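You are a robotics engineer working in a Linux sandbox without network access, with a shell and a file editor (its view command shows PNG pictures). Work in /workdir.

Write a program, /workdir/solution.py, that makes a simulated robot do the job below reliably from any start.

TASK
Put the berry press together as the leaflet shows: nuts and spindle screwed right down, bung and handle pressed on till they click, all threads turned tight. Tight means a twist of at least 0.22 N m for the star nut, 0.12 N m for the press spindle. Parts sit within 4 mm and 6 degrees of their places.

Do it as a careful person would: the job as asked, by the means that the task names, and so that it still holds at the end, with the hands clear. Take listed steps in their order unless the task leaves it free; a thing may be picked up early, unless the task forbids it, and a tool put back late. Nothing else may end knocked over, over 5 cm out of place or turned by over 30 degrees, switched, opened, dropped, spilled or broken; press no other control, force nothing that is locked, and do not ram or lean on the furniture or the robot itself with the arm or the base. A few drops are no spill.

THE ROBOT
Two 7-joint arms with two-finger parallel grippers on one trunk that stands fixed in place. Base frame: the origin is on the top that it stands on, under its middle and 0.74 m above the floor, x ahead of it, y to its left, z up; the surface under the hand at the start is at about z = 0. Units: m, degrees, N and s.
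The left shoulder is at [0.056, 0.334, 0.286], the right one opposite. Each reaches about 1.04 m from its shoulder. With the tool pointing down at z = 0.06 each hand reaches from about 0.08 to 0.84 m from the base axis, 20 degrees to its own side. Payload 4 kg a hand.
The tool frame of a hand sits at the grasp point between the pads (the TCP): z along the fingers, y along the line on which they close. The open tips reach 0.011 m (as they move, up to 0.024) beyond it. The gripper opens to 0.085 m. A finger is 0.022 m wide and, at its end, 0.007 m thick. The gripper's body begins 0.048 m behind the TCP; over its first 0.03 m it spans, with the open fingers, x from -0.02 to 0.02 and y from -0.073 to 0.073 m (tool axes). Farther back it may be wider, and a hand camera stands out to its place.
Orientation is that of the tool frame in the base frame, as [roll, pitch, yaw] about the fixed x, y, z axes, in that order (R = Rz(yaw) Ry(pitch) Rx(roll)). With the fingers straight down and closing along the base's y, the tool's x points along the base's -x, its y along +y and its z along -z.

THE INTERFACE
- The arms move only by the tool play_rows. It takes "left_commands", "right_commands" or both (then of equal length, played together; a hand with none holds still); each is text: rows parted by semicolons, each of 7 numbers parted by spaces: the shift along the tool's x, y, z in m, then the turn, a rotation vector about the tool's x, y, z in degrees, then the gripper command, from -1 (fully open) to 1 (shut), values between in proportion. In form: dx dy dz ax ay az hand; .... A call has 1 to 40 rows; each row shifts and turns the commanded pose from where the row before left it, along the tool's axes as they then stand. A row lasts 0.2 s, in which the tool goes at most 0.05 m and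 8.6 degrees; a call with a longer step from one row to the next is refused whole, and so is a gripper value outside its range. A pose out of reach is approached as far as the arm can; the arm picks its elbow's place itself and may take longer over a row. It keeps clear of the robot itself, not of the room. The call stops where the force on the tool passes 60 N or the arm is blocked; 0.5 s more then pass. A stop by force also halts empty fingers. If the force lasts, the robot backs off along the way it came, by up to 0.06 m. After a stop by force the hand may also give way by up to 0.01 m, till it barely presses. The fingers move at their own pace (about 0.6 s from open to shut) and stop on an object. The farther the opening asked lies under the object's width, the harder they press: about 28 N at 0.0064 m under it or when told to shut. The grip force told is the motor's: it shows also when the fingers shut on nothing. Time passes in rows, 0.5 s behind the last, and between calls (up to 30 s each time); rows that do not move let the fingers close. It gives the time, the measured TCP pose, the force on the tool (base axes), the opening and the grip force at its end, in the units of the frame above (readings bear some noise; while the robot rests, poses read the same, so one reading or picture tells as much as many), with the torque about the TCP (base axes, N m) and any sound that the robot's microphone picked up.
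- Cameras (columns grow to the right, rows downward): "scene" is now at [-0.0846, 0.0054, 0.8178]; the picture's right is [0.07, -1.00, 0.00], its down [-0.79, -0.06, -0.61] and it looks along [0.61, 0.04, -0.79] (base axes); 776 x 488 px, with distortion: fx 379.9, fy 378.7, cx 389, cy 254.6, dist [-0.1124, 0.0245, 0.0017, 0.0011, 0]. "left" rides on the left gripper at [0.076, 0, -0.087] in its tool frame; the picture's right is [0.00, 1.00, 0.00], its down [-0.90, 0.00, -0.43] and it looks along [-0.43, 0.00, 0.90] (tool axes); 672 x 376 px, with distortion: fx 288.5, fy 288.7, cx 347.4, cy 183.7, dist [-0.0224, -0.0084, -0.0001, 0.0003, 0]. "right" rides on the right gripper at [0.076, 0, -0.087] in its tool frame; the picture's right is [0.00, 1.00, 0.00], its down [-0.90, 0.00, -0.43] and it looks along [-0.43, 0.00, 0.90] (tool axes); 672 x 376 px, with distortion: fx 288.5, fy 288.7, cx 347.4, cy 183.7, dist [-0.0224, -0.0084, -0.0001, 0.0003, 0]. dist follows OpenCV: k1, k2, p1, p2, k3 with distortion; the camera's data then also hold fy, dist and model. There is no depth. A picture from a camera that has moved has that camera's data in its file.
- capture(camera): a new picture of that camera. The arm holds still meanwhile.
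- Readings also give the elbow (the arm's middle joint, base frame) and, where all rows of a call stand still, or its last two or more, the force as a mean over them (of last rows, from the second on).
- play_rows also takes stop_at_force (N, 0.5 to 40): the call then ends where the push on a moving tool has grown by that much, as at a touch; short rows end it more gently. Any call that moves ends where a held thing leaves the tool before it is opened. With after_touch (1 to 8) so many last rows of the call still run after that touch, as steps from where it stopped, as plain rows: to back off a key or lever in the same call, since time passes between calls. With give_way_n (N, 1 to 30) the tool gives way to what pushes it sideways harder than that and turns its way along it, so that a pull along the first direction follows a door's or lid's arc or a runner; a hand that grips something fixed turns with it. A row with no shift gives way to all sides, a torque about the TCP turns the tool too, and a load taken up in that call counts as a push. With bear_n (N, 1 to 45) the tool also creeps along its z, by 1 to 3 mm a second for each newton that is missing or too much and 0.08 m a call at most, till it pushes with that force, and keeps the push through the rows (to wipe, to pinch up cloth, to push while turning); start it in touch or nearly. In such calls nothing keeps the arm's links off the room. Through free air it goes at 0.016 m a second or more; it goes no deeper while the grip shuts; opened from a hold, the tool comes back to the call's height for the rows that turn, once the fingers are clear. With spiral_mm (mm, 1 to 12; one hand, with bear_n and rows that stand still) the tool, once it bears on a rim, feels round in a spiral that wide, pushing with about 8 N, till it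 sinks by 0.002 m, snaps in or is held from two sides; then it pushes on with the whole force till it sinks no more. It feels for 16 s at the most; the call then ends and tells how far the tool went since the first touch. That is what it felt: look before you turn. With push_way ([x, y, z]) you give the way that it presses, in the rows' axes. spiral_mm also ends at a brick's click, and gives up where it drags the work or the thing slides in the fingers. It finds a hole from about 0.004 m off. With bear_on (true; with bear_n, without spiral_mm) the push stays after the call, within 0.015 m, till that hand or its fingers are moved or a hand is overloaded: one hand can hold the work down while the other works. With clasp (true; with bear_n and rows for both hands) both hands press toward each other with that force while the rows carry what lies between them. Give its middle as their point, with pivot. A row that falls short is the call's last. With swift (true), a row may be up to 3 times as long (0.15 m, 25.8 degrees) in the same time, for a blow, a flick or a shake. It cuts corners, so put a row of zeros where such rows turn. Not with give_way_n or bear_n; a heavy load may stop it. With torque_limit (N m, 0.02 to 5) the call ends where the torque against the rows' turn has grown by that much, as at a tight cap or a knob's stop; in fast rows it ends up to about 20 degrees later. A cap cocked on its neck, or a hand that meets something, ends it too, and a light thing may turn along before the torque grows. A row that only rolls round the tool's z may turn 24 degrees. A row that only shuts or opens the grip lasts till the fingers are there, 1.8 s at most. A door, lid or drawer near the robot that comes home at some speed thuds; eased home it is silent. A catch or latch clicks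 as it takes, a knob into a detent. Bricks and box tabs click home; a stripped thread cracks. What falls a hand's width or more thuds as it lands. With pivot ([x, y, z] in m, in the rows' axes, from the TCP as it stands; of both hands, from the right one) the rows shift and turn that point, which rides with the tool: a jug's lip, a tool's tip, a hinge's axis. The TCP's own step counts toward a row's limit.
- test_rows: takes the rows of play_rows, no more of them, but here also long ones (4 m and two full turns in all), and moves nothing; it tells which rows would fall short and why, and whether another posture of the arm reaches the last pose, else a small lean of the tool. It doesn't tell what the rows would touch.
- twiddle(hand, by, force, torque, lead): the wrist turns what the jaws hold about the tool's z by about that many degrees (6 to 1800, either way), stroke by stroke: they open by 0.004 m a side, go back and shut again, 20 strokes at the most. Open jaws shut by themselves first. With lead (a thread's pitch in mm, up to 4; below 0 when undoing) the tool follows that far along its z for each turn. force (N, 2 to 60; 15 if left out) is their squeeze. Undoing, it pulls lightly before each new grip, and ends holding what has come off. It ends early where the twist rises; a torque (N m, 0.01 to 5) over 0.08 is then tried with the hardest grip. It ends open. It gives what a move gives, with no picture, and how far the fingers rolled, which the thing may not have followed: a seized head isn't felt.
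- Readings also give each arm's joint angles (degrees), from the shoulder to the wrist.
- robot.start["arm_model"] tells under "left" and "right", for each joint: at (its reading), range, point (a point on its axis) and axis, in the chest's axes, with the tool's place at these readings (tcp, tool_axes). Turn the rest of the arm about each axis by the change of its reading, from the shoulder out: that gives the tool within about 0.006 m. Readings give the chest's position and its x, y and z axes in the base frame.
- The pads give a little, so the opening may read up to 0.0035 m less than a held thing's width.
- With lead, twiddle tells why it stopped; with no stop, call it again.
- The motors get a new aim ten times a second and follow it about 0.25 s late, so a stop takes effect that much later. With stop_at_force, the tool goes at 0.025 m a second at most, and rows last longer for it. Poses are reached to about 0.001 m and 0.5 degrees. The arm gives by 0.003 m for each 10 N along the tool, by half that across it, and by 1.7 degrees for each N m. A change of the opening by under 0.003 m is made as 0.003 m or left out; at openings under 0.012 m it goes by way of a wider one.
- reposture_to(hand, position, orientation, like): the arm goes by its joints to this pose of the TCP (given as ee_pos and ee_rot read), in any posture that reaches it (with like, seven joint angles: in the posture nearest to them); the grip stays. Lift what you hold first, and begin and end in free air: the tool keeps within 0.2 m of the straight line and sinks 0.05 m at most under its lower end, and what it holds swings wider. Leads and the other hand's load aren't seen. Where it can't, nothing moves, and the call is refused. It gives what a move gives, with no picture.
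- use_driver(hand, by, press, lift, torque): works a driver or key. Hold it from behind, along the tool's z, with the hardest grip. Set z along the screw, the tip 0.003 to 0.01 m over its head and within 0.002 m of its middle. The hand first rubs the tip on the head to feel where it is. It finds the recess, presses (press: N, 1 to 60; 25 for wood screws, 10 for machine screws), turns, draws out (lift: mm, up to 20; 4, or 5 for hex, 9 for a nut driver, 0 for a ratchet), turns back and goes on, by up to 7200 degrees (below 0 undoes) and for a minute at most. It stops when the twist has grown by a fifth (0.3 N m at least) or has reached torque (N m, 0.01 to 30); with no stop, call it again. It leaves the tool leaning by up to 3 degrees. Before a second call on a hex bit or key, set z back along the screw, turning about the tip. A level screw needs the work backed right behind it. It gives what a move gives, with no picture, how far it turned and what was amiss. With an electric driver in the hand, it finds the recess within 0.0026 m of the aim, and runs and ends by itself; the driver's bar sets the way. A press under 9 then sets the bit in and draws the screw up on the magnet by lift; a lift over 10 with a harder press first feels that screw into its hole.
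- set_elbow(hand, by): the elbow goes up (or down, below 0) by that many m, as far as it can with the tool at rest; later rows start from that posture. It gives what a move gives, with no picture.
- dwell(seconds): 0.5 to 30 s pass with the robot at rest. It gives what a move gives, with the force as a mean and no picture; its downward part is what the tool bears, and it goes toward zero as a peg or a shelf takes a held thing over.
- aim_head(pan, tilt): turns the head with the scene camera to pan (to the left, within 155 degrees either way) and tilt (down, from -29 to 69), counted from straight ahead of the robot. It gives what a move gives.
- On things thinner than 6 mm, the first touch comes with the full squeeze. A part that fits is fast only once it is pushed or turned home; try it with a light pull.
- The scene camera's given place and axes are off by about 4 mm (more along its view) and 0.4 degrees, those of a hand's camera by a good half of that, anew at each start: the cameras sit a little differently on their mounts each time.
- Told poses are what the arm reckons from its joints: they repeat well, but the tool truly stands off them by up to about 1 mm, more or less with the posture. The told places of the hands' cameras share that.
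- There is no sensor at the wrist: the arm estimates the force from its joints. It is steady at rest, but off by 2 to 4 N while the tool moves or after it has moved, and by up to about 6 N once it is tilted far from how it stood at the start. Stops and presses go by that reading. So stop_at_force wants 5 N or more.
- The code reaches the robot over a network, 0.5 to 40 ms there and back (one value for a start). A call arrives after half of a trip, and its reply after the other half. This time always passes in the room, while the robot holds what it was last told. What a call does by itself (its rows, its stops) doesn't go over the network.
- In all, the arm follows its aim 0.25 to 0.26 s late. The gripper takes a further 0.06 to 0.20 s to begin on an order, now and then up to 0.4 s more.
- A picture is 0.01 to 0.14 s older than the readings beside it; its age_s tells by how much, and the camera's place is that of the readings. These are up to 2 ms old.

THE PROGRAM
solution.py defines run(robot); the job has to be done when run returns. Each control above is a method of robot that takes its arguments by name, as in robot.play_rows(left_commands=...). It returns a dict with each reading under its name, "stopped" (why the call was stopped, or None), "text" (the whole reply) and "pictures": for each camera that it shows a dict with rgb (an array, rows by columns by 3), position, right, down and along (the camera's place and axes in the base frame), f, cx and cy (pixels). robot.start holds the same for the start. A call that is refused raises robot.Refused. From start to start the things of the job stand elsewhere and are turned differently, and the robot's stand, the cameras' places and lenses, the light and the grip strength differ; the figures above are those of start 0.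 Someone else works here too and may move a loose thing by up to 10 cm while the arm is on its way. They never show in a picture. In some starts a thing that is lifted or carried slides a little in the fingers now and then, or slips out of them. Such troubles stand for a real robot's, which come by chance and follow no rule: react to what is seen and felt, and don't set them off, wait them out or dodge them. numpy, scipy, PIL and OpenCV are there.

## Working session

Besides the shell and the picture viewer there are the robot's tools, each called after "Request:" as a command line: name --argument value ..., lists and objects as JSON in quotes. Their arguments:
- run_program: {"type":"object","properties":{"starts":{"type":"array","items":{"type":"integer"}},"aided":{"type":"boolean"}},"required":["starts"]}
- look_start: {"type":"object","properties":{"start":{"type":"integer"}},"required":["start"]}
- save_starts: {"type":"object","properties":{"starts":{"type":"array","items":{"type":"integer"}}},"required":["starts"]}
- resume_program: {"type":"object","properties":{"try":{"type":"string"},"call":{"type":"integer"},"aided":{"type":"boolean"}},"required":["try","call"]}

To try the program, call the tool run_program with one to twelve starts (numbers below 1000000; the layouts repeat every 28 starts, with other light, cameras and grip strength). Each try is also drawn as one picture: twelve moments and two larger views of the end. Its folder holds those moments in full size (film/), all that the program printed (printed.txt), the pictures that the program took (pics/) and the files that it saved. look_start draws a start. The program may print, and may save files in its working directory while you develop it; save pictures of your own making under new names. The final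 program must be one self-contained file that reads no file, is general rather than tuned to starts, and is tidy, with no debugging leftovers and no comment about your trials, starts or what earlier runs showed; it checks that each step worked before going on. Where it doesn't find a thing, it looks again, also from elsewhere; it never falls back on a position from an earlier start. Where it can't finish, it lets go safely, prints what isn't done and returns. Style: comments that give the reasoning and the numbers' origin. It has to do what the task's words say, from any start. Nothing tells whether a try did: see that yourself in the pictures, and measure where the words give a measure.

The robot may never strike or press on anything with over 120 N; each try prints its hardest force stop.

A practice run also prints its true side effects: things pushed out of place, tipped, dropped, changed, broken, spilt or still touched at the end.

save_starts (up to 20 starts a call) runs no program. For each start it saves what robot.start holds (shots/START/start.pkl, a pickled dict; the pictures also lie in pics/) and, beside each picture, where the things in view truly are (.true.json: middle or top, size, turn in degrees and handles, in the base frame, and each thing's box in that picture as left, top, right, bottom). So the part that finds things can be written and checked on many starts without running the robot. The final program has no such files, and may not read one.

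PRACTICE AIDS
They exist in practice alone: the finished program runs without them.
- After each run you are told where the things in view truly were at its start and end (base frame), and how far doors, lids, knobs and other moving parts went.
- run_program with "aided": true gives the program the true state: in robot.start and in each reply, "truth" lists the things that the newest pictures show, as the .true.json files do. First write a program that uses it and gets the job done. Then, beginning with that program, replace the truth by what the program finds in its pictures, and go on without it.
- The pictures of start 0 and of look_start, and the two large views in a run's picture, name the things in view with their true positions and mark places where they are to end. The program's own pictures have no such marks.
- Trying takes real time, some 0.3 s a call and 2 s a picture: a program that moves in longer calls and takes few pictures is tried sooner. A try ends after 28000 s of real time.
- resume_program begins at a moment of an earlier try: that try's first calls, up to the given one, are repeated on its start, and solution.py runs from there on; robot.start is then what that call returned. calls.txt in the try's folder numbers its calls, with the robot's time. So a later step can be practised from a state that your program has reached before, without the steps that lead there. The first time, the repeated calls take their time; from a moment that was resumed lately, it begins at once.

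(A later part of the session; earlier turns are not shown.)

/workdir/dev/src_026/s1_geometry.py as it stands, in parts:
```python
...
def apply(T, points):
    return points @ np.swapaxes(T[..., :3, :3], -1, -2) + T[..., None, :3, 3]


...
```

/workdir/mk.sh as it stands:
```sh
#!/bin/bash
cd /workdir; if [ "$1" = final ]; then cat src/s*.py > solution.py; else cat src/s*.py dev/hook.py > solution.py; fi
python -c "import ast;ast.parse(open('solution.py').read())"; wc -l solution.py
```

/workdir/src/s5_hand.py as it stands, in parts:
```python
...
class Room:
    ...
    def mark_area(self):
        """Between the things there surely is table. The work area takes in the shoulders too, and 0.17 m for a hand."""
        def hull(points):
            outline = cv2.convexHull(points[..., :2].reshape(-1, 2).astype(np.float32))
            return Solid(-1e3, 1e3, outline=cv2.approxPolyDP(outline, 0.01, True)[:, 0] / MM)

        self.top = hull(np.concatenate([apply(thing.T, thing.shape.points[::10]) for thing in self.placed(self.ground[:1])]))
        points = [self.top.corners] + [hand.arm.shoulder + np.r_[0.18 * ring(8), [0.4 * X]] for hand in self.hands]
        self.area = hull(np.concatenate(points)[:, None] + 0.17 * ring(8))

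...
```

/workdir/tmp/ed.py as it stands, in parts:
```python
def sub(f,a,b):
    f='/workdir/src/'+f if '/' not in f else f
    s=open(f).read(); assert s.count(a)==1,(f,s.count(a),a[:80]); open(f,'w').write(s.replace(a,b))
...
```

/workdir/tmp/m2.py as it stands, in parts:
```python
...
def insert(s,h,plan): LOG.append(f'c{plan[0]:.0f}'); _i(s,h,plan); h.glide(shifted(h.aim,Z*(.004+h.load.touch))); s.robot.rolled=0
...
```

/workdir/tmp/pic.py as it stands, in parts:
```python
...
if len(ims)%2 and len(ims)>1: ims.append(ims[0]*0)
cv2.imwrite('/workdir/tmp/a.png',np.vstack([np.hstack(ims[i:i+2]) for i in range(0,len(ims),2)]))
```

```bash
cd /workdir && cat src/s8*
```

```text
# ---------------------------------------------------------------------------------------------------
# The job.

TOUCH = 7  # N: well over the 4 N by which the force reading is off in motion
STILL = np.zeros((2, 6))


class Job:
    def __init__(self, robot):
        self.robot, self.room = robot, Room()
        left, right = self.hands = [Hand(robot, self.room, side) for side in ("left", "right")]
        left.other, right.other = right, left
        self.press = press = self.room.press
        rods = (ROD / MM, 0), (-ROD / MM, 0)
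        # The leaflet's steps. The twists are well over the 0.22 and 0.12 N m asked for, since the arm only
        # estimates them, and well under the 0.7 N m at which the loose base turns along.
        self.todo = [Part("bung", BUNG, press, OUTLET[:2] / MM, 28, 35, 42, lean=0, snaps=True),
                     Part("drain plate", PLATE, press, (0, 0), 22, 22, 42),
                     Part("basket", BASKET, press, (0, 0), 28.5, 28.5, 32),
                     Part("ram", RAM, press, (0, 0), 52.5, 52.5, 113.5),
                     *(Part("sleeve", SLEEVE, press, rod, 18, 18, 177) for rod in rods),
                     Part("yoke", YOKE, press, (0, 0), 150, 150, 177),
                     *(Part("star nut", NUT, press, rod, 166, 174.6, 177, lean=0, lead=1.5, twist=0.36) for rod in rods),
                     Part("spindle", SPINDLE, press, (0, 0), 144, 165.6, 172, lean=0, lead=4, twist=0.24),
                     Part("handle", HANDLE, press, (0, 0), 220, 225, 236, lean=0, snaps=True)]

    # Looking

    def look(self, target, distance, earlier=()):
        """A picture by the nearer of the empty hands, in a list that is empty if neither gets there."""
        for hand in sorted((h for h in self.hands if not h.load), key=lambda h: norm(h.arm.shoulder - target)):
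            hand.get_room()
            view = hand.look(target, distance, earlier)
            if view:
                return [view]
        return []

    def site(self, centre, radius, count):
        """Pictures of a place from several sides, with the place: (views, centre, radius)."""
        views = []
        for _ in range(count):
            views += self.look(centre, 0.2 + 0.6 * radius, views)
        return views, centre, radius

    def find(self, thing, sites):
        """Sets a thing's pose, if it is at one of the sites. A doubtful match gets a closer look."""
        thing.T, score, T, views = None, 0, None, []
        for site in sites:
            if site[0] and score < SURE:
                score, T, views = max((score, T, views), (*search(self.room, thing, *site), site[0]), key=lambda fit: fit[0])
        for _ in range(2):
            if DOUBTFUL < score < SURE:
                middle = apply(T, thing.shape.middle)[0]
                views = self.look(middle, 0.16 + 0.6 * thing.shape.size, views) + views[:2]
                score, T = search(self.room, thing, views, middle, 6 * thing.kind.grain)
        thing.T = T if score > FOUND else None
        return score > FOUND

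    def locate(self, thing, hint, places=40):
        """Looks for a thing round a point, and then at more places all over the work area, the nearest first."""
        hint = np.array([hint[0], hint[1], 0.02])
        grid = hint + np.mgrid[-5:6, -5:6, 0:1].reshape(3, -1).T * 0.16
        grid = grid[(self.room.area.distance(grid) < -0.08) & (norm(grid) > 0.22) & (grid[:, 0] > 0.1)]  # not on the trunk
        for centre in [hint] + sorted(grid[norm(grid - hint) > 0.01], key=lambda centre: norm(centre - hint))[:places]:
            site = self.site(centre, 0.15 + thing.shape.size / 4, 3 if centre is hint else 2)
            if thing in self.todo and site[0] and norm((self.press.T @ thing.seat)[:2, 3] - centre[:2]) < 0.12:
                score, thing.T = fit_seated(self.room, thing, site[0])
                if score > FOUND:
                    return True
            if self.find(thing, [site]):
                return True
        return False

    def survey(self):
        """Calibrates the hands' cameras and finds everything, the tall things first."""
        room, press = self.room, self.press
        boards, middle = [Thing("board", BOARD) for _ in range(2)], np.array([0.5, 0, 0])
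        overview = [hand.picture() for hand in self.hands]
        for hand, first in zip(self.hands, overview[:]):
            hand.get_room()
            overview.append(hand.look(middle + 0.1 * hand.arm.outward * Y, 0.5) or hand.picture())
            hand.mount = fit_mount([first, overview[-1]])
        self.hands[0].get_room()
        overview += [View(reply["pictures"]["scene"]) for reply in (self.robot.start, self.robot.capture(camera="scene"))]
        room.things += [Thing("leaflet", LEAFLET), press]
        room.ground += boards
        for thing in room.things + boards:
            if not self.find(thing, [(overview, middle, 0.6)]) and not self.locate(thing, middle):
                raise Trouble(f"the {thing.name} is nowhere to be seen")
        room.unknown = 0.16  # a sleeve that stands on a board
        room.mark_area()

        sites = [self.site(board.T[:3, 3], 0.3, 3) for board in boards]
        # The pads alone can't tell a camera's turn from its shift; the base seen from several sides can.
        views = []
        for hand in self.hands:
            hand.get_room()
            own = []
            for _ in range(3):
                own += filter(None, [hand.look(press.T[:3, 3] + 0.02 * Z, 0.3, own)])
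            views += own
        if not self.find(press, [(views, press.middle(), 0.12)]):
            raise Trouble("the base isn't where it was seen")
        for _ in range(3):
            for hand in {view.hand for view in views}:
                hand.mount = fit_mount([view for view in views if view.hand is hand], [press])
            press.T = refine(press.shape, press.T, views, spread_of((2, 2, 0.3), (0.05, 0.05, 1)), room.in_sight(press))
        for thing in room.placed([room.ground[0], press]):
            thing.T = fit_lying(room, thing, thing.T, views + sites[0][0] + sites[1][0], 0.1)[1]

        # Large and plain things first: a small model may fit on a piece of a larger thing, but not the reverse.
        order = BASKET, PLATE, RAM, YOKE, SLEEVE, NUT, HANDLE, TALL_HOLDER, LOW_HOLDER, SPINDLE, BUNG
        holders, hint = [Thing("holder", TALL_HOLDER), Thing("holder", LOW_HOLDER)], middle
        for thing in sorted(self.todo + holders, key=lambda thing: order.index(thing.kind)):
            room.things.append(thing)
            sites.sort(key=lambda site: norm(site[1] - hint))
            # A part that doesn't show now may be hidden by another, and is sought further when its turn comes.
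            if self.find(thing, sites) or thing in self.todo and self.locate(thing, hint, 4):
                hint = thing.middle()
            thing.last = hint
        room.unknown = -1.0
        room.mark_area()

    # Handling

    def confirm(self, hand, part):
        """Refits a part by a picture from just before it; it may have been moved, or been seen wrongly from afar."""
        view, others = hand.picture(), self.room.in_sight(part)
        T = refine(part.shape, part.T, [view], spread_of((2, 2, 0.7), (1.5, 1.5, 6)), others, (9, 6, 4, 2, 2))
        score, part.last = support(part, T, [view], others), part.middle()
        rival, R = search(self.room, part, [view], part.last, 0.012 if score > FOUND else 0.12)
        if score > max(FOUND, rival - 0.1) or rival > FOUND and apart(part.kind, T, R) < 0.004:
            part.T = T
            return
        part.T = R if rival > SURE else None
        raise Trouble("it doesn't lie as it was seen before")

    def reach_in(self, hand, part, grip, T):
        """Goes straight in with the open hand and closes it on a part at pose T; backs out if that fails."""
        goal = T @ grip.T
        try:
            hand.glide(backed(goal, 0.05))
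            if hand.glide(goal, 0.004, stop_at_force=TOUCH)["stopped"]:
                if norm(hand.T[:3, 3] - goal[:3, 3]) > 0.004:
                    raise Trouble("the fingers have met something on their way to it")
                hand.glide(backed(hand.aim, 0.001))
            hand.close_on(part, grip)
        except Trouble:
            hand.let_go(grip.width)
            hand.glide(backed(goal, HOVER))
            raise

    def grasp(self, part, sequels):
        """Closes the best suited hand on a part that lies somewhere, and returns that hand."""
        plan = (picking(self.hands, part, grips_of(part.kind), sequels)
                or picking(self.hands, part, grips_of(part.kind, 5), sequels))
        if plan is None:
            part.last, part.T = part.middle(), None
            raise Trouble("no hand can get at it")
        hand, symmetry, grip, q = plan
        part.T = part.T @ symmetry
        hover = backed(part.T @ grip.T, HOVER)
        part.tried.append((hand, hover[:3, :3]))
        hand.get_room()
        hand.set_gap(grip.width + SPARE)
        hand.travel(hover, q)
        self.confirm(hand, part)
        T, part.T = part.T, None
        self.reach_in(hand, part, grip, T)
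        if part.kind is SLEEVE and abs(T[2, 2]) > 0.9 and part.offset(T)[0] > 0.01:
            self.room.things.append(Thing("peg", PEG, pose(p=apply(T, part.shape.middle)[0] - part.shape.middle)))
        return hand

    def clear_of_press(self, hand):
        """Draws a hand straight up, if it is down between the press's parts."""
        points = np.r_[hand_at(hand.gap)[0].points, hand.carried() if hand.load else np.zeros((0, 3))]
        rise = self.press.shape.high[2] + 0.02 - apply(hand.T, points)[:, 2].min()
        if rise > 0.01 and norm((hand.T[:3, 3] - self.press.T[:3, 3])[:2]) < 0.11:
            hand.glide(shifted(hand.aim, rise * Z), 0.005, stop_at_force=20)

    def refit_hold(self, hand, side=None):
        """Takes a picture, and by it how the part sits in the fingers. If that is in doubt, the other hand's camera
        has a look from the `side` too; if the part has slid, what was planned for the old hold is given up."""
        part, before, view = hand.load, hand.hold, hand.picture()
        hold = None if side or hand.unsure else track_held(hand, view)
        if hold is None:
            # The best second view is from behind the hand, between the fingers and across the first.
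            middle, sight = apply(hand.T @ before, part.shape.middle)[0], hand.T[:3, :3] @ unit((1, 0, 0.6))
            second = side or hand.other.look(middle, 0.15 + 0.4 * part.shape.size, [view], sight)
            score, hold = fit_held(hand, [view, second] if second else [view])
            if not side:
                hand.get_room()
            hand.check_load()
            hold = hold if score > DOUBTFUL else before
        hand.hold, hand.unsure = hold, False
        if angle(hold[:3, 2], before[:3, 2]) > 4 or norm(((hold - before) @ hand.grip.contact)[:3, 3]) > 0.003:
            raise Slid("it has slid in the fingers")
        return view

    def pass_over(self, giver, plan):
        _, meeting, posture, symmetry, grip, q = plan
        taker, part, width = giver.other, giver.load, giver.grip.width
        giver.get_room()
        giver.travel(meeting, posture)
        self.refit_hold(giver)
        taker.set_gap(grip.width + SPARE)
        taker.travel(backed(giver.T @ giver.hold @ symmetry @ grip.T, HOVER), q)
        side = taker.picture()
        self.refit_hold(giver, side)
        # Each arm is off by up to 1 mm, so the taker goes by its own camera.
        T = refine(part.shape, giver.T @ giver.hold @ symmetry, [side], spread_of(1.2, 1), giver.shapes())
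        if leeway(giver.T, width, giver.T @ giver.hold @ symmetry @ grip.T, grip.width) < 0.001:
            raise Slid("it has slid in the fingers")
        self.reach_in(taker, part, grip, T)
        giver.let_go(width)
        giver.glide(backed(giver.aim, HOVER), 0.01)
        taker.get_room()

    def put_down(self, hand):
        part, width = hand.load, hand.grip.width
        plan = resting(hand, part, hand.grip, hand.hold)
        if plan is None:
            raise Trouble("there is no place to set it down")
        _, T, q = plan
        hand.get_room()
        hand.travel(shifted(T, HOVER * Z) @ inverse(hand.hold), q)
        self.refit_hold(hand)
        hand.glide(shifted(T, 0.012 * Z) @ inverse(hand.hold))
        hand.glide(shifted(T, -0.003 * Z) @ inverse(hand.hold), 0.002, stop_at_force=TOUCH)
        hand.let_go(width)
        part.T = T
        hand.glide(backed(hand.aim, HOVER), 0.01)

    def fetch(self, part):
        """Gets a part into a hand that can fit it, and returns that hand with its seating."""
        for _ in range(4):
            hand = next((hand for hand in self.hands if hand.load), None)
            if hand is None:
                hand = self.grasp(part, ((0, seating), (100, handover), (1000, resting)))
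                hand.glide(shifted(hand.aim, 0.06 * Z), 0.005, stop_at_force=20)  # clear of a peg or holder
                self.clear_of_press(hand)
            self.refit_hold(hand)
            if plan := seating(hand, part, hand.grip, hand.hold):
                return hand, plan
            if plan := handover(hand, part, hand.grip, hand.hold):
                self.pass_over(hand, plan)
            else:
                self.put_down(hand)
        raise Trouble("no grip on it suits its seat")

    # Fitting

    def refit_press(self, hand, view):
        """Refits the press, which may have crept or been moved, in the picture that also shows the part."""
        press = self.press
        others = self.room.in_sight(press) + [(hand.load.shape, hand.T @ hand.hold)]
        T = refine(press.shape, press.T, [view], spread_of((2, 2, 0.3), (0.05, 0.05, 1)), others)
        if support(press, T, [view], others) > DOUBTFUL:
            press.T = T
            return
        self.clear_of_press(hand)
        T = press.T
        if not self.locate(press, press.middle()):
            press.T = T
        raise Trouble("the press isn't where it was")

    def insert(self, hand, plan):
        """Brings the part over its seat and down until it rests there; checks by the depth that it went in."""
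        part, press, (_, seat, q) = hand.load, self.press, plan

        def tool(rise):
            return shifted(press.T @ seat, rise * Z) @ inverse(hand.hold)

        def blocked():
            return part.offset(hand.T @ hand.hold)[1] - part.touch > 0.004 and not hand.snapped

        hand.get_room()
        hand.travel(tool(part.above()), q)
        for rise in part.above(), part.entry + 0.012:
            hand.glide(tool(rise), 0.005, stop_at_force=10)
            self.refit_press(hand, self.refit_hold(hand))
        hand.glide(tool(part.entry + 0.01))
        hand.snapped = False
        hand.glide(tool(-0.004), 0.002, stop_at_force=TOUCH)
        while blocked():  # it feels for the way in, and goes on for as long as it sinks
            height = hand.T[2, 3]
            hand.play(STILL, bear_n=8, spiral_mm=4, push_way=(-hand.T[2, :3]).tolist())
            if blocked() and hand.T[2, 3] > height - 0.004:
                raise Trouble("it doesn't go in")
            if blocked():
                hand.glide(shifted(hand.aim, Z * (tool(-0.004) - hand.aim)[2, 3]), 0.002, stop_at_force=TOUCH)

    def press_home(self, hand):
        """Pushes ever harder until the part snaps in; push fits take up to 30 N."""
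        for force in (15, 23, 31, 39):
            if not hand.snapped:
                hand.play(STILL, bear_n=force, push_way=(-hand.T[2, :3]).tolist())
        if not hand.snapped:
            raise Trouble("it doesn't click")

    def screw_home(self, hand):
        """Starts the thread while the part is still held, then turns it by strokes until it is tight."""
        part, grip = hand.load, hand.grip
        height = part.offset(hand.T @ hand.hold)[1]
        expected = 360 * min(height, part.touch) / (part.lead * MM)
        # The first stroke goes round the part's axis, which may lie beside the tool's.
        path = hand.hold @ pose(turn(Z, -STROKE)) @ inverse(hand.hold)
        hand.play(STILL, bear_n=4)
        hand.play(rows_along(path), bear_n=4)
        hand.let_go(grip.width)
        turned, stops = STROKE[-1], 0
        while stops < 2:  # a second stop shows that the first was no false alarm
            if turned > expected + 900:
                raise Trouble("it turns without getting tight")
            # The hand drifts as it twiddles, so it is set on the thread's axis anew before each go.
            rise = max(0, min(height, part.touch) - turned / 360 * part.lead * MM)
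            T = hand.T @ inverse(grip.T)
            hand.glide(pose(swing(T[:3, 2], Z) @ T[:3, :3], (self.press.T @ part.seat)[:3, 3] + rise * Z) @ grip.T)
            reply = hand.twiddle(60 if stops else 720, part.twist, part.lead)
            turned += reply["fingers rolled"]
            if "on nothing" in reply["text"]:
                raise Trouble("it is gone from between the fingers")
            stops = stops + 1 if "twist at the wrist rose" in reply["text"] else 0
        if turned < 0.6 * expected:
            hand.twiddle(-turned - 120, part.twist, -part.lead)
            raise Trouble("its thread has bound early")

    def verify(self, part, views):
        """Checks in pictures that a part is home, and makes it a piece of the press."""
        press, part.last = self.press, (self.press.T @ part.seat)[:3, 3]
        for again in (True, True, False):
            score, T = fit_seated(self.room, part, views)
            sideways, height, tilt = part.offset(T)
            if score > DOUBTFUL and max(sideways, abs(height)) < 0.003 and tilt < 5:
                placed = pose(turn(Z, math.degrees(math.atan2(*(inverse(press.T) @ T)[1::-1, 0]))), part.seat[:3, 3])
                press.shape = Shape(press.shape.solids + [solid.moved(placed) for solid in part.shape.solids], press.shape.step / MM)
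                part.T = None
                return
            if again:
                views = views + self.look(apply(T, part.shape.middle)[0], 0.2 + part.shape.size, views)
        part.T = T if score > FOUND else None
        raise Trouble("it doesn't show in its seat")

    def attempt(self, part):
        """One go at a step, from whatever state an earlier one has left."""
        seating_cost.cache_clear()
        started = False
        if not any(hand.load for hand in self.hands):
            if part.T is None and not self.locate(part, part.last):
                raise Missing("it is nowhere to be seen")
            sideways, height, tilt = part.offset(part.T)
            started = sideways < 0.004 and height < part.touch + 0.003 and tilt < 10
        if started and not (part.lead or part.snaps):
            return self.verify(part, self.site(part.middle(), 0.1, 2)[0])
        if started:
            hand = self.grasp(part, ((0, seating),))
            hand.snapped = False
        else:
            hand, plan = self.fetch(part)
            self.insert(hand, plan)
        part.last, width = (self.press.T @ part.seat)[:3, 3], hand.grip.width
        try:
            if part.snaps:
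                self.press_home(hand)
            elif part.lead:
                self.screw_home(hand)
        finally:
            hand.let_go(width)
        hand.glide(shifted(hand.aim, HOVER * Z), 0.01)
        view = hand.picture()
        self.clear_of_press(hand)
        self.verify(part, [view])

    def install(self, part):
        """Tries a step until it works. To plan anew for a slid part costs little, so that counts as a third of a try."""
        tries = 0
        while tries < 12:
            try:
                return self.attempt(part)
            except Trouble as trouble:
                print(f"The {part.name}: {trouble}.")
                tries += 1 / 3 if isinstance(trouble, Slid) else 1
                for hand in self.hands:
                    hand.unsure = not isinstance(trouble, Slid)
                    with contextlib.suppress(Trouble):
                        self.clear_of_press(hand)
        raise Missing("it fails again and again")

    def finish(self):
        """Sets down what is still held, if need be right where the hand is, and takes the hands away."""
        for hand in self.hands * 3:
            with contextlib.suppress(Trouble):
                if hand.load:
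                    self.clear_of_press(hand)
                    self.put_down(hand)
        for hand in self.hands:
            with contextlib.suppress(Trouble):
                if hand.load:
                    start = hand.aim
                    hand.glide(shifted(start, -start[2, 3] * Z), 0.004, stop_at_force=TOUCH)
                    hand.let_go(hand.gap)
                    hand.glide(start, 0.01)
        for hand in self.hands * 2:  # one may be in the other's way at first
            with contextlib.suppress(Trouble):
                hand.park()


def run(robot):
    job = Job(robot)
    try:
        job.survey()
        while job.todo:
            job.install(job.todo[0])
            del job.todo[0]
        print("The press is put together.")
    except (Trouble, Missing) as reason:
        print(f"Stopped: {reason}. Not fitted: {', '.join(part.name for part in job.todo)}.")
    finally:
        job.finish()
```

```bash
cd /workdir && cat tmp/ed.py && cat dev/hook.py && cat tmp/lg.sh && sed -n 1,200p tmp/m2.py | head -150
```

```text
def sub(f,a,b):
    f='/workdir/src/'+f if '/' not in f else f
    s=open(f).read(); assert s.count(a)==1,(f,s.count(a),a[:80]); open(f,'w').write(s.replace(a,b))
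def cut(f,a,b,new):
    """replace from the start of a up to (not including) b"""
    f='/workdir/src/'+f if '/' not in f else f
    s=open(f).read(); assert s.count(a)==1,(f,s.count(a),a); i=s.index(a); j=s.index(b,i+1) if b else len(s); open(f,'w').write(s[:i]+new+s[j:])


# ---- dev hook (not part of the final program)
import pickle as _pickle, time as _time, traceback as _tb, os as _os
_LOG = open("log.txt", "w"); _REC = []; _S = dict(clock=0.0, n=0, ov=0, truth=[])
np.set_printoptions(linewidth=200, suppress=True, precision=1)
def _log(*a):
    print(f"[{_S['clock']:6.0f} #{_S['n']:3d} c{_time.process_time():4.0f}]", *a, file=_LOG, flush=True)
def _slim(r):
    r = dict(r)
    if r.get("pictures"):
        r["pictures"] = {k: {**p, "rgb": cv2.imencode(".png", p["rgb"])[1]} for k, p in r["pictures"].items()}
    return r
class _Robot:
    def __init__(s, robot):
        s.r, s.start, s.Refused = robot, robot.start, robot.Refused
        _REC.append(("start", {}, _slim(robot.start)))
    def __getattr__(s, name):
        def call(**k):
            _S["n"] += 1
            try:
                r = getattr(s.r, name)(**k)
            except s.Refused as e:
                _REC.append((name, k, str(e))); _log("REFUSED", name, np.array(k.get("position", 0)) * 1e3, e); raise
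            _REC.append((name, k, _slim(r))); _S["clock"] = r.get("clock", _S["clock"])
            if r.get("truth") and name == "capture": _S["truth"] = r["truth"]
            extra = [l[:48] for l in r["text"].splitlines() if l.startswith(("heard", "stopped", "fingers rolled", "spiral", "felt"))]
            side = k.get("hand") or ("left" if "left_commands" in k else "right")
            if extra or name == "twiddle" or "bear_n" in k:
                _log("   ", name, {a: b for a, b in k.items() if not a.endswith("commands") and a not in ("like", "push_way")}, extra,
                     "p", np.array(r[side + "_ee_pos"]) * 1e3, "F", np.array(r[side + "_force"]), "gap", round(r[side + "_finger_gap"] * 1e3, 1))
            return r
        return call
def _draw(view, items, tag, crop=True):
    c = view.project(apply(items[0][1], items[0][0].middle))[0]
    r = max(50, min(190, 0.75 * items[0][0].size * view.K[0, 0] / norm(view.T[:3, 3] - apply(items[0][1], items[0][0].middle)[0])))
    scale, o = 200 / r, c - r
    im = cv2.warpAffine(view.rgb[..., ::-1].copy(), np.c_[np.eye(2) * scale, -o * scale], (400, 400), flags=cv2.INTER_CUBIC)
    for k, (shape, T) in enumerate(items):
        P, D = view.edges(shape, T)
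        for u, v in (view.project(apply(T, P)) - o) * scale:
            if abs(u) < 1e4 and abs(v) < 1e4: cv2.circle(im, (int(round(u)), int(round(v))), 1, [(0, 255, 0), (255, 255, 0), (255, 0, 255)][k % 3], -1)
    _S["ov"] += 1
    cv2.putText(im, f"{_S['ov']} #{_S['n']} {tag}", (4, 16), 0, 0.5, (0, 0, 255), 2)
    cv2.imwrite(f"ov{_S['ov']:03d}.jpg", im)
def _err(thing, T):
    key = {"bung": "outlet bung", "base": "press base"}.get(thing.name, thing.name)
    m = apply(T, thing.shape.middle)[0]
    c = [np.array(t["centre"]) for t in _S["truth"] if key in t["name"] and "centre" in t]
    return f"mid {m * 1e3} tilt {angle(T[:3, 2], Z):.0f}" + (f" err {(m - min(c, key=lambda c: norm(c - m))) * 1e3}" if c else "")
def _delta(A, B):
    D = inverse(A) @ B
    return f"d {(B[:3, 3] - A[:3, 3]) * 1e3} r {Rotation.from_matrix(B[:3, :3] @ A[:3, :3].T).as_rotvec(degrees=True)}"
def _wrap(owner, name, after=None, before=None):
    f = owner[name] if isinstance(owner, dict) else getattr(owner, name)
    def g(*a, **k):
        m = before(*a, **k) if before else None
        try:
            r = f(*a, **k)
        except Trouble as e:
            if not getattr(e, "told", 0): e.told = 1; _log("TROUBLE in", name, ":", e)
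            raise
        if after:
            try: after(r, m, *a, **k)
            except Exception: _log("hook error", _tb.format_exc())
        return r
    owner.__setitem__(name, g) if isinstance(owner, dict) else setattr(owner, name, g)
_G = globals()
def _a_search(r, m, room, thing, views, centre, radius):
    _log(f"  search {thing.name} r{radius:.2f} n{len(views)} -> {r[0]:.2f}", _err(thing, r[1]) if r[1] is not None else "")
    _S["views"] = views
_wrap(_G, "search", _a_search)
def _a_support(r, m, thing, T, views, others=()): _S["sup"] = r; _S["sups"] = _S.get("sups", [])[-30:] + [(r, T, views)]
_wrap(_G, "support", _a_support)
def _a_held(r, m, hand, views):
    _log(f"  HELD2 {hand.load.name} {r[0]:.2f} vs grip", _delta(inverse(hand.grip.T) @ hand.grip.contact, r[1] @ hand.grip.contact), _err(hand.load, hand.T @ r[1]))
    for view in views: _draw(view, [(hand.load.shape, hand.T @ r[1])], f"held2 {r[0]:.2f}")
_wrap(_G, "fit_held", _a_held)
def _a_track(r, m, hand, view):
    sc, T, _ = _S["sups"][0]
    _log(f"  held {hand.load.name} {sc:.2f} {'SLID' if r is None else ''} vs grip", _delta(inverse(hand.grip.T) @ hand.grip.contact, inverse(hand.T) @ T @ hand.grip.contact), _err(hand.load, T))
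    _draw(view, [(hand.load.shape, T)], f"held {sc:.2f}")
_wrap(_G, "track_held", _a_track, lambda *a: _S.update(sups=[]))
def _a_seated(r, m, room, part, views):
    o = part.offset(r[1])
    _log(f"  seated {part.name} n{len(views)} {r[0]:.2f} off {o[0] * 1e3:.1f} {o[1] * 1e3:.1f} {o[2]:.1f}", _err(part, r[1]))
    _draw(views[-1], [(part.shape, r[1])], f"seated {r[0]:.2f}")
_wrap(_G, "fit_seated", _a_seated)
_wrap(_G, "fit_mount", lambda r, m, views, things=(): _log("  mount", views[0].hand.side, _delta(MOUNT, r)))
def _b_confirm(s, hand, part): _S["sups"] = []; return part.T
def _a_confirm(r, m, s, hand, part):
    sc, T, views = _S["sups"][0]
    _log(f"  confirm {part.name} {sc:.2f}", _delta(m @ pose(p=part.shape.middle), part.T @ pose(p=part.shape.middle)), _err(part, part.T))
    _draw(views[0], [(part.shape, part.T)], f"confirm {sc:.2f}")
_wrap(Job, "confirm", _a_confirm, _b_confirm)
def _b_press(s, hand, view): return s.press.T
def _a_press(r, m, s, hand, view):
    _log(f"  press {_S['sup']:.2f}", _delta(m, s.press.T), "at", s.press.T[:3, 3] * 1e3)
    _draw(view, [(s.press.shape, s.press.T)], f"press {_S['sup']:.2f}")
_wrap(Job, "refit_press", _a_press, _b_press)
def _a_pick(r, m, hands, part, *a):
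    _log("  pick", part.name, r and (r[0].side, round(r[2].width * 1e3), r[2].T[:3, 3] * 1e3, r[2].T[:3, 2], "lean", round(angle((part.T @ r[1] @ r[2].T)[:3, 2], -Z))))
_wrap(_G, "picking", _a_pick)
_wrap(Hand, "close_on", lambda r, m, s, part, grip: _log(f"  closed {s.side} {s.gap * 1e3:.1f} of {grip.width * 1e3:.0f}"))
def _a_insert(r, m, s, hand, plan):
    o = hand.load.offset(hand.T @ hand.hold); _log(f"  inserted off {o[0] * 1e3:.1f} {(o[1] - hand.load.touch) * 1e3:.1f} {o[2]:.1f} cost {plan[0]:.0f}")
_wrap(Job, "insert", _a_insert)
for _n in "pass_over put_down locate press_home screw_home survey finish".split():
    _wrap(Job, _n, None, lambda *a, _n=_n: _log(" ", _n))
_STATES = {}
def _b_attempt(s, part):
    _log("ATTEMPT", part.name)
    K = {v: k for k, v in _G.items() if isinstance(v, Kind)}
    _STATES[_S["n"]] = dict(things=[(t.name, K[t.kind], t.T, getattr(t, "last", None)) for t in s.room.ground[1:] + s.room.things], todo=len(s.todo),
        mounts=[h.mount for h in s.hands], loads=[h.load and (h.grip.T, h.grip.contact, h.grip.width, h.hold) for h in s.hands])
    _pickle.dump(_STATES, open("states.pkl", "wb"))
_wrap(Job, "attempt", None, _b_attempt)
_wrap(Job, "verify", lambda r, m, s, part, views: _log("DONE", part.name))
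_run = run
def run(robot):
    try:
        _run(_Robot(robot))
    except Exception:
        _log(_tb.format_exc()); print(_tb.format_exc()[-600:])
    finally:
        _log("END"); _pickle.dump(_REC, open("rec.pkl", "wb"))
#!/bin/bash
# usage: lg.sh run  -> only the notable lines of the logs
for d in /workdir/runs/$1*; do echo "== $(basename $d) $(tail -1 $d/log.txt | cut -c1-22)"; grep -E "TROUBLE|SLID|HELD2|REFUSED|locate|Error|error|spiral|put_down|left the|thud|crack" $d/log.txt | cut -c1-${2:-150} | head -${3:-14}; done
exec(open('tmp/v0.py').read())
import builtins
LOG=[]; PATHS=[]
def print(*a,**k):
    if str(a[0]).startswith('The '): LOG.append('!'+a[0].split(':')[1][:14])
    else: builtins.print(*a,**k)
class Mock:
    class Refused(Exception): pass
    def __init__(s,n):
        s.start=pickle.load(open(f'shots/{n}/start.pkl','rb')); s.st={k:v for k,v in s.start.items() if k not in('pictures','truth')}; s.st['stopped']=None; s.st['text']=''; s.t=0; s.width=0; s.rolled=0
        s.arms={k:Arm(s.start,k) for k in('left','right')}
    def reposture_to(s,hand,position,orientation,like):
        s.t+=np.abs(np.array(like)-s.st[hand+'_joint angles']).max()/18+1
        s.st.update({hand+'_ee_pos':position,hand+'_ee_rot':orientation,hand+'_joint angles':like}); return s.st
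    def play_rows(s,left_commands=None,right_commands=None,**o):
        h='left' if left_commands else 'right'; rows=np.array([r.split() for r in (left_commands or right_commands).split(';')],float)
        T=pose(Rotation.from_euler('xyz',s.st[h+'_ee_rot'],degrees=True).as_matrix(),s.st[h+'_ee_pos'])
        assert norm(rows[:,:3]).max()<=.05 and norm(rows[:,3:6]).max()<=8.6
        for r in rows: T=T@nudge(np.r_[r[:3],np.radians(r[3:6])])
        q=s.arms[h].follow(np.array(s.st[h+'_joint angles']),T[None])[0]; s.t+=.2*len(rows)+.5
        if not np.isfinite(s.arms[h].strain(q)): print('   LIMIT',h,q)
        g=(1-rows[-1,6])/2*OPEN
        s.st.update({h+'_ee_pos':T[:3,3],h+'_ee_rot':Rotation.from_matrix(T[:3,:3]).as_euler('xyz',degrees=True),h+'_joint angles':q})
        if g>1e-4: s.st[h+'_finger_gap']=g
        elif s.width: s.st[h+'_finger_gap']=s.width; s.width=0
        return {**s.st,'text':'heard: snap' if o.get('bear_n',0)>20 else ''}
    def twiddle(s,hand,by,force,torque,lead):
        s.rolled+=1; s.t+=by/11; stop=s.rolled>=2; return {**s.st,'fingers rolled':by,'text':'twist at the wrist rose' if stop else ''}
    def dwell(s,seconds): s.t+=1; return s.st
    def capture(s,camera): return {'pictures':{camera:None}}
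View=lambda *a:object()
refine=lambda shape,T,*a,**k:T
support=lambda *a:1
search=lambda *a:(0,None)
track_held=lambda hand,view:hand.hold
fit_held=lambda hand,views:(1,hand.hold)
fit_seated=lambda room,part,views:(1,part.press.T@part.seat)
_c=Hand.close_on
def close_on(s,part,grip):
    s.robot.width=grip.width; _c(s,part,grip); LOG.append(f"{s.side[0]}{grip.width*1e3:.0f}@{angle(s.T[:3,2],-Z):.0f}")
Hand.close_on=close_on
_p=Job.put_down
def put_down(s,h): LOG.append('PUT'); _p(s,h)
Job.put_down=put_down
_i=Job.insert
def insert(s,h,plan): LOG.append(f'c{plan[0]:.0f}'); _i(s,h,plan); h.glide(shifted(h.aim,Z*(.004+h.load.touch))); s.robot.rolled=0
Job.insert=insert
def locate(s,t,h): return False
Job.locate=locate
_t=Hand.travel
def travel(h,goal,q):
    try:
        if h.load:
            ch=h.route(goal,q)
            if ch is not None:
                qq=np.concatenate([np.linspace(a,b,2+int(np.abs(b-a).max()/3)) for a,b in zip(ch,ch[1:])]); PATHS.append(h.arm.forward(qq)[1][:,:3,3])
        _t(h,goal,q)
    except Trouble:
        import traceback; LOG.append('NOWAY'); LOG.count('NOWAY')<2 and builtins.print('  NOWAY',[f.name for f in traceback.extract_stack()[-4:-1]],h.q.round(0),q.round(0),goal[:3,3],goal[:3,2],h.clearance(h.T[None],h.q[None],h.gap,h.carried())*1e3,h.clearance(goal[None],q[None],h.gap,h.carried())*1e3); raise
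Hand.travel=travel
NAMES={'bung':'outlet bung','drain plate':'drain plate','basket':'press basket','ram':'wooden ram','sleeve':'spacer sleeve','yoke':'press yoke','star nut':'star nut','spindle':'press spindle','handle':'press handle'}
def setup(n):
    rb=Mock(n); job=Job(rb); room=job.room; TR=truth(n); rng=np.random.default_rng(n)
    def get(name):
        c=[t for t in TR if name in t['name'] and not t.get('used')]
        if not c: return None
        c[0]['used']=1; return c[0]
    def flat(t,kind):
        T=kind.lying(turn(Z,t['yaw'])); return shifted(T,[*t['centre'][:2],Room.LEVEL])
    job.press.T=flat(get('press base'),BASE); room.things+=[job.press,Thing('leaflet',LEAFLET,flat(get('leaflet'),LEAFLET))]
    for nm in('parts board','fittings board'):
        t=get(nm) or dict(yaw=45,centre=[.75,.28]); room.ground.append(Thing('board',BOARD,flat(t,BOARD)))
    for p in job.todo:
        t=get(NAMES[p.name]) or dict(yaw=0,tilt=0 if p.name not in('bung','spindle') else 90,centre=room.ground[2].T[:3,3]+(.1,-.08,0),made=1)
        if 'made' in t: builtins.print('  made up',p.name)
        T=shifted(p.kind.lying(turn(Z,t['yaw']+90*(p.name in('bung','spindle')))@turn(X,t['tilt'])),[*t['centre'][:2],Room.LEVEL])
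        for k in range(10):
            if room.gap(apply(T,p.shape.points),.01,room.ground).min()<-1e-4: T=shifted(T,Z*.001)
        p.T=T; room.things.append(p)
    B=room.ground[2].T; sl=np.mean([(inverse(B)@p.T)[:2,3] for p in job.todo if p.kind is SLEEVE],0); sg=np.sign(sl[1])
    room.things+=[Thing('holder',k,B@pose(p=(sg*.04,sg*y,.009))) for k,y in((TALL_HOLDER,.1),(LOW_HOLDER,-.1))]
    room.unknown=-1; room.mark_area(); return rb,job
if __name__=='__main__':
  for n in map(int,sys.argv[1:]):
    rb,job=setup(n); t0=time.time(); out=[]
    for h in job.hands: h.park()
    PATHS=[]; im=np.full((600,500,3),255,np.uint8); px=lambda P:np.c_[300-P[:,1]*400-50,500-P[:,0]*450].astype(np.int32)
    for th in job.room.placed(job.room.ground[:1]): cv2.polylines(im,[cv2.convexHull(px(apply(th.T,th.shape.points)))],True,(120,120,120))
    cv2.polylines(im,[px(job.room.top.corners)],True,(0,160,0))
    for p in list(job.todo):
        LOG=[]; t1=time.time(); T0=p.T
        try: job.install(p)
        except Missing as e: LOG.append('FAILED'); p.T=None
        except Exception as e:
            import traceback; traceback.print_exc(); LOG.append('CRASH'); break
        finally: out.append(p.name[:3]+':'+','.join(LOG)[:70]+(f'({time.time()-t1:.0f}s)' if time.time()-t1>12 else ''))
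    for P in PATHS:
        U=px(P)
        for a,b,z in zip(U,U[1:],P[:,2]): cv2.line(im,tuple(map(int,a)),tuple(map(int,b)),(int(255-min(z*700,255)),0,int(min(z*700,255))),1)
        cv2.circle(im,tuple(map(int,U[-1])),3,(0,0,0),-1); cv2.putText(im,f'{P[-1,2]*100:.0f}',tuple(map(int,U[-1])),0,.35,(0,100,0))
    cv2.imwrite(f'tmp/map{n}.png',im)
    job.finish(); print(n,f'sim {rb.t:.0f} cpu {time.time()-t0:.0f}',' '.join(out),flush=True)
```

```bash
cd /workdir && python - <<'E'
import sys; sys.path.insert(0,'/workdir/tmp')
from ed import *
sub('s5_hand.py',"apply(thing.T, thing.shape.points[::10]) for thing","apply(thing.T, thing.shape.points) for thing")
sub('s5_hand.py',"cv2.approxPolyDP(outline, 0.01, True)","cv2.approxPolyDP(outline, 0.005, True)")
E
./mk.sh; export OMP_NUM_THREADS=1 OPENBLAS_NUM_THREADS=1; (python tmp/m2.py 7 4 & python tmp/m2.py 15 5; wait) 2>&1 | cut -c1-330
```

```text
1984 solution.py
7 sim 1043 cpu 70 bun:l36@30,PUT,l12@4,r16@65,c48(18s) dra:r22@0,c34 bas:l10@0,c21 ram:l24@0,c34 sle:l19@0,c59 sle:l19@0,c64 yok:l30@0,c34 sta:l32@15,PUT,l32@0,c33 sta:l32@15,PUT,l32@0,c39 spi:l29@8,r29@64,c62 han:l24@28,PUT,l24@0,c52
15 sim 927 cpu 71 bun:! no hand can g,FAILED(16s) dra:l22@0,c22 bas:l10@0,c21 ram:l24@0,c36 sle:l19@0,c65 sle:l19@0,c64 yok:l30@0,c23 sta:l32@15,PUT,l32@0,c37 sta:l32@15,PUT,l32@0,c35 spi:l12@7,r29@32,c49 han:l16@20,PUT,l24@0,c54(12s)
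4 sim 948 cpu 45 bun:l12@21,r16@35,c29 dra:l22@0,c21 bas:l10@0,c29 ram:l24@0,c35 sle:l19@15,c91 sle:l19@0,c61 yok:l30@0,c41 sta:l32@0,c40 sta:l32@0,c62 spi:l12@2,r29@14,c27(12s) han:l24@15,PUT,l24@0,c71
5 sim 1008 cpu 46 bun:l36@15,PUT,l12@4,r16@38,c39(15s) dra:r22@0,c40 bas:l10@0,c23 ram:l24@0,c34 sle:l19@15,c86 sle:l19@0,c61 yok:l30@0,c25 sta:l32@0,c45 sta:l32@15,PUT,l32@0,c36 spi:l12@8,r29@49,c75 han:l24@30,PUT,l24@0,c65
```

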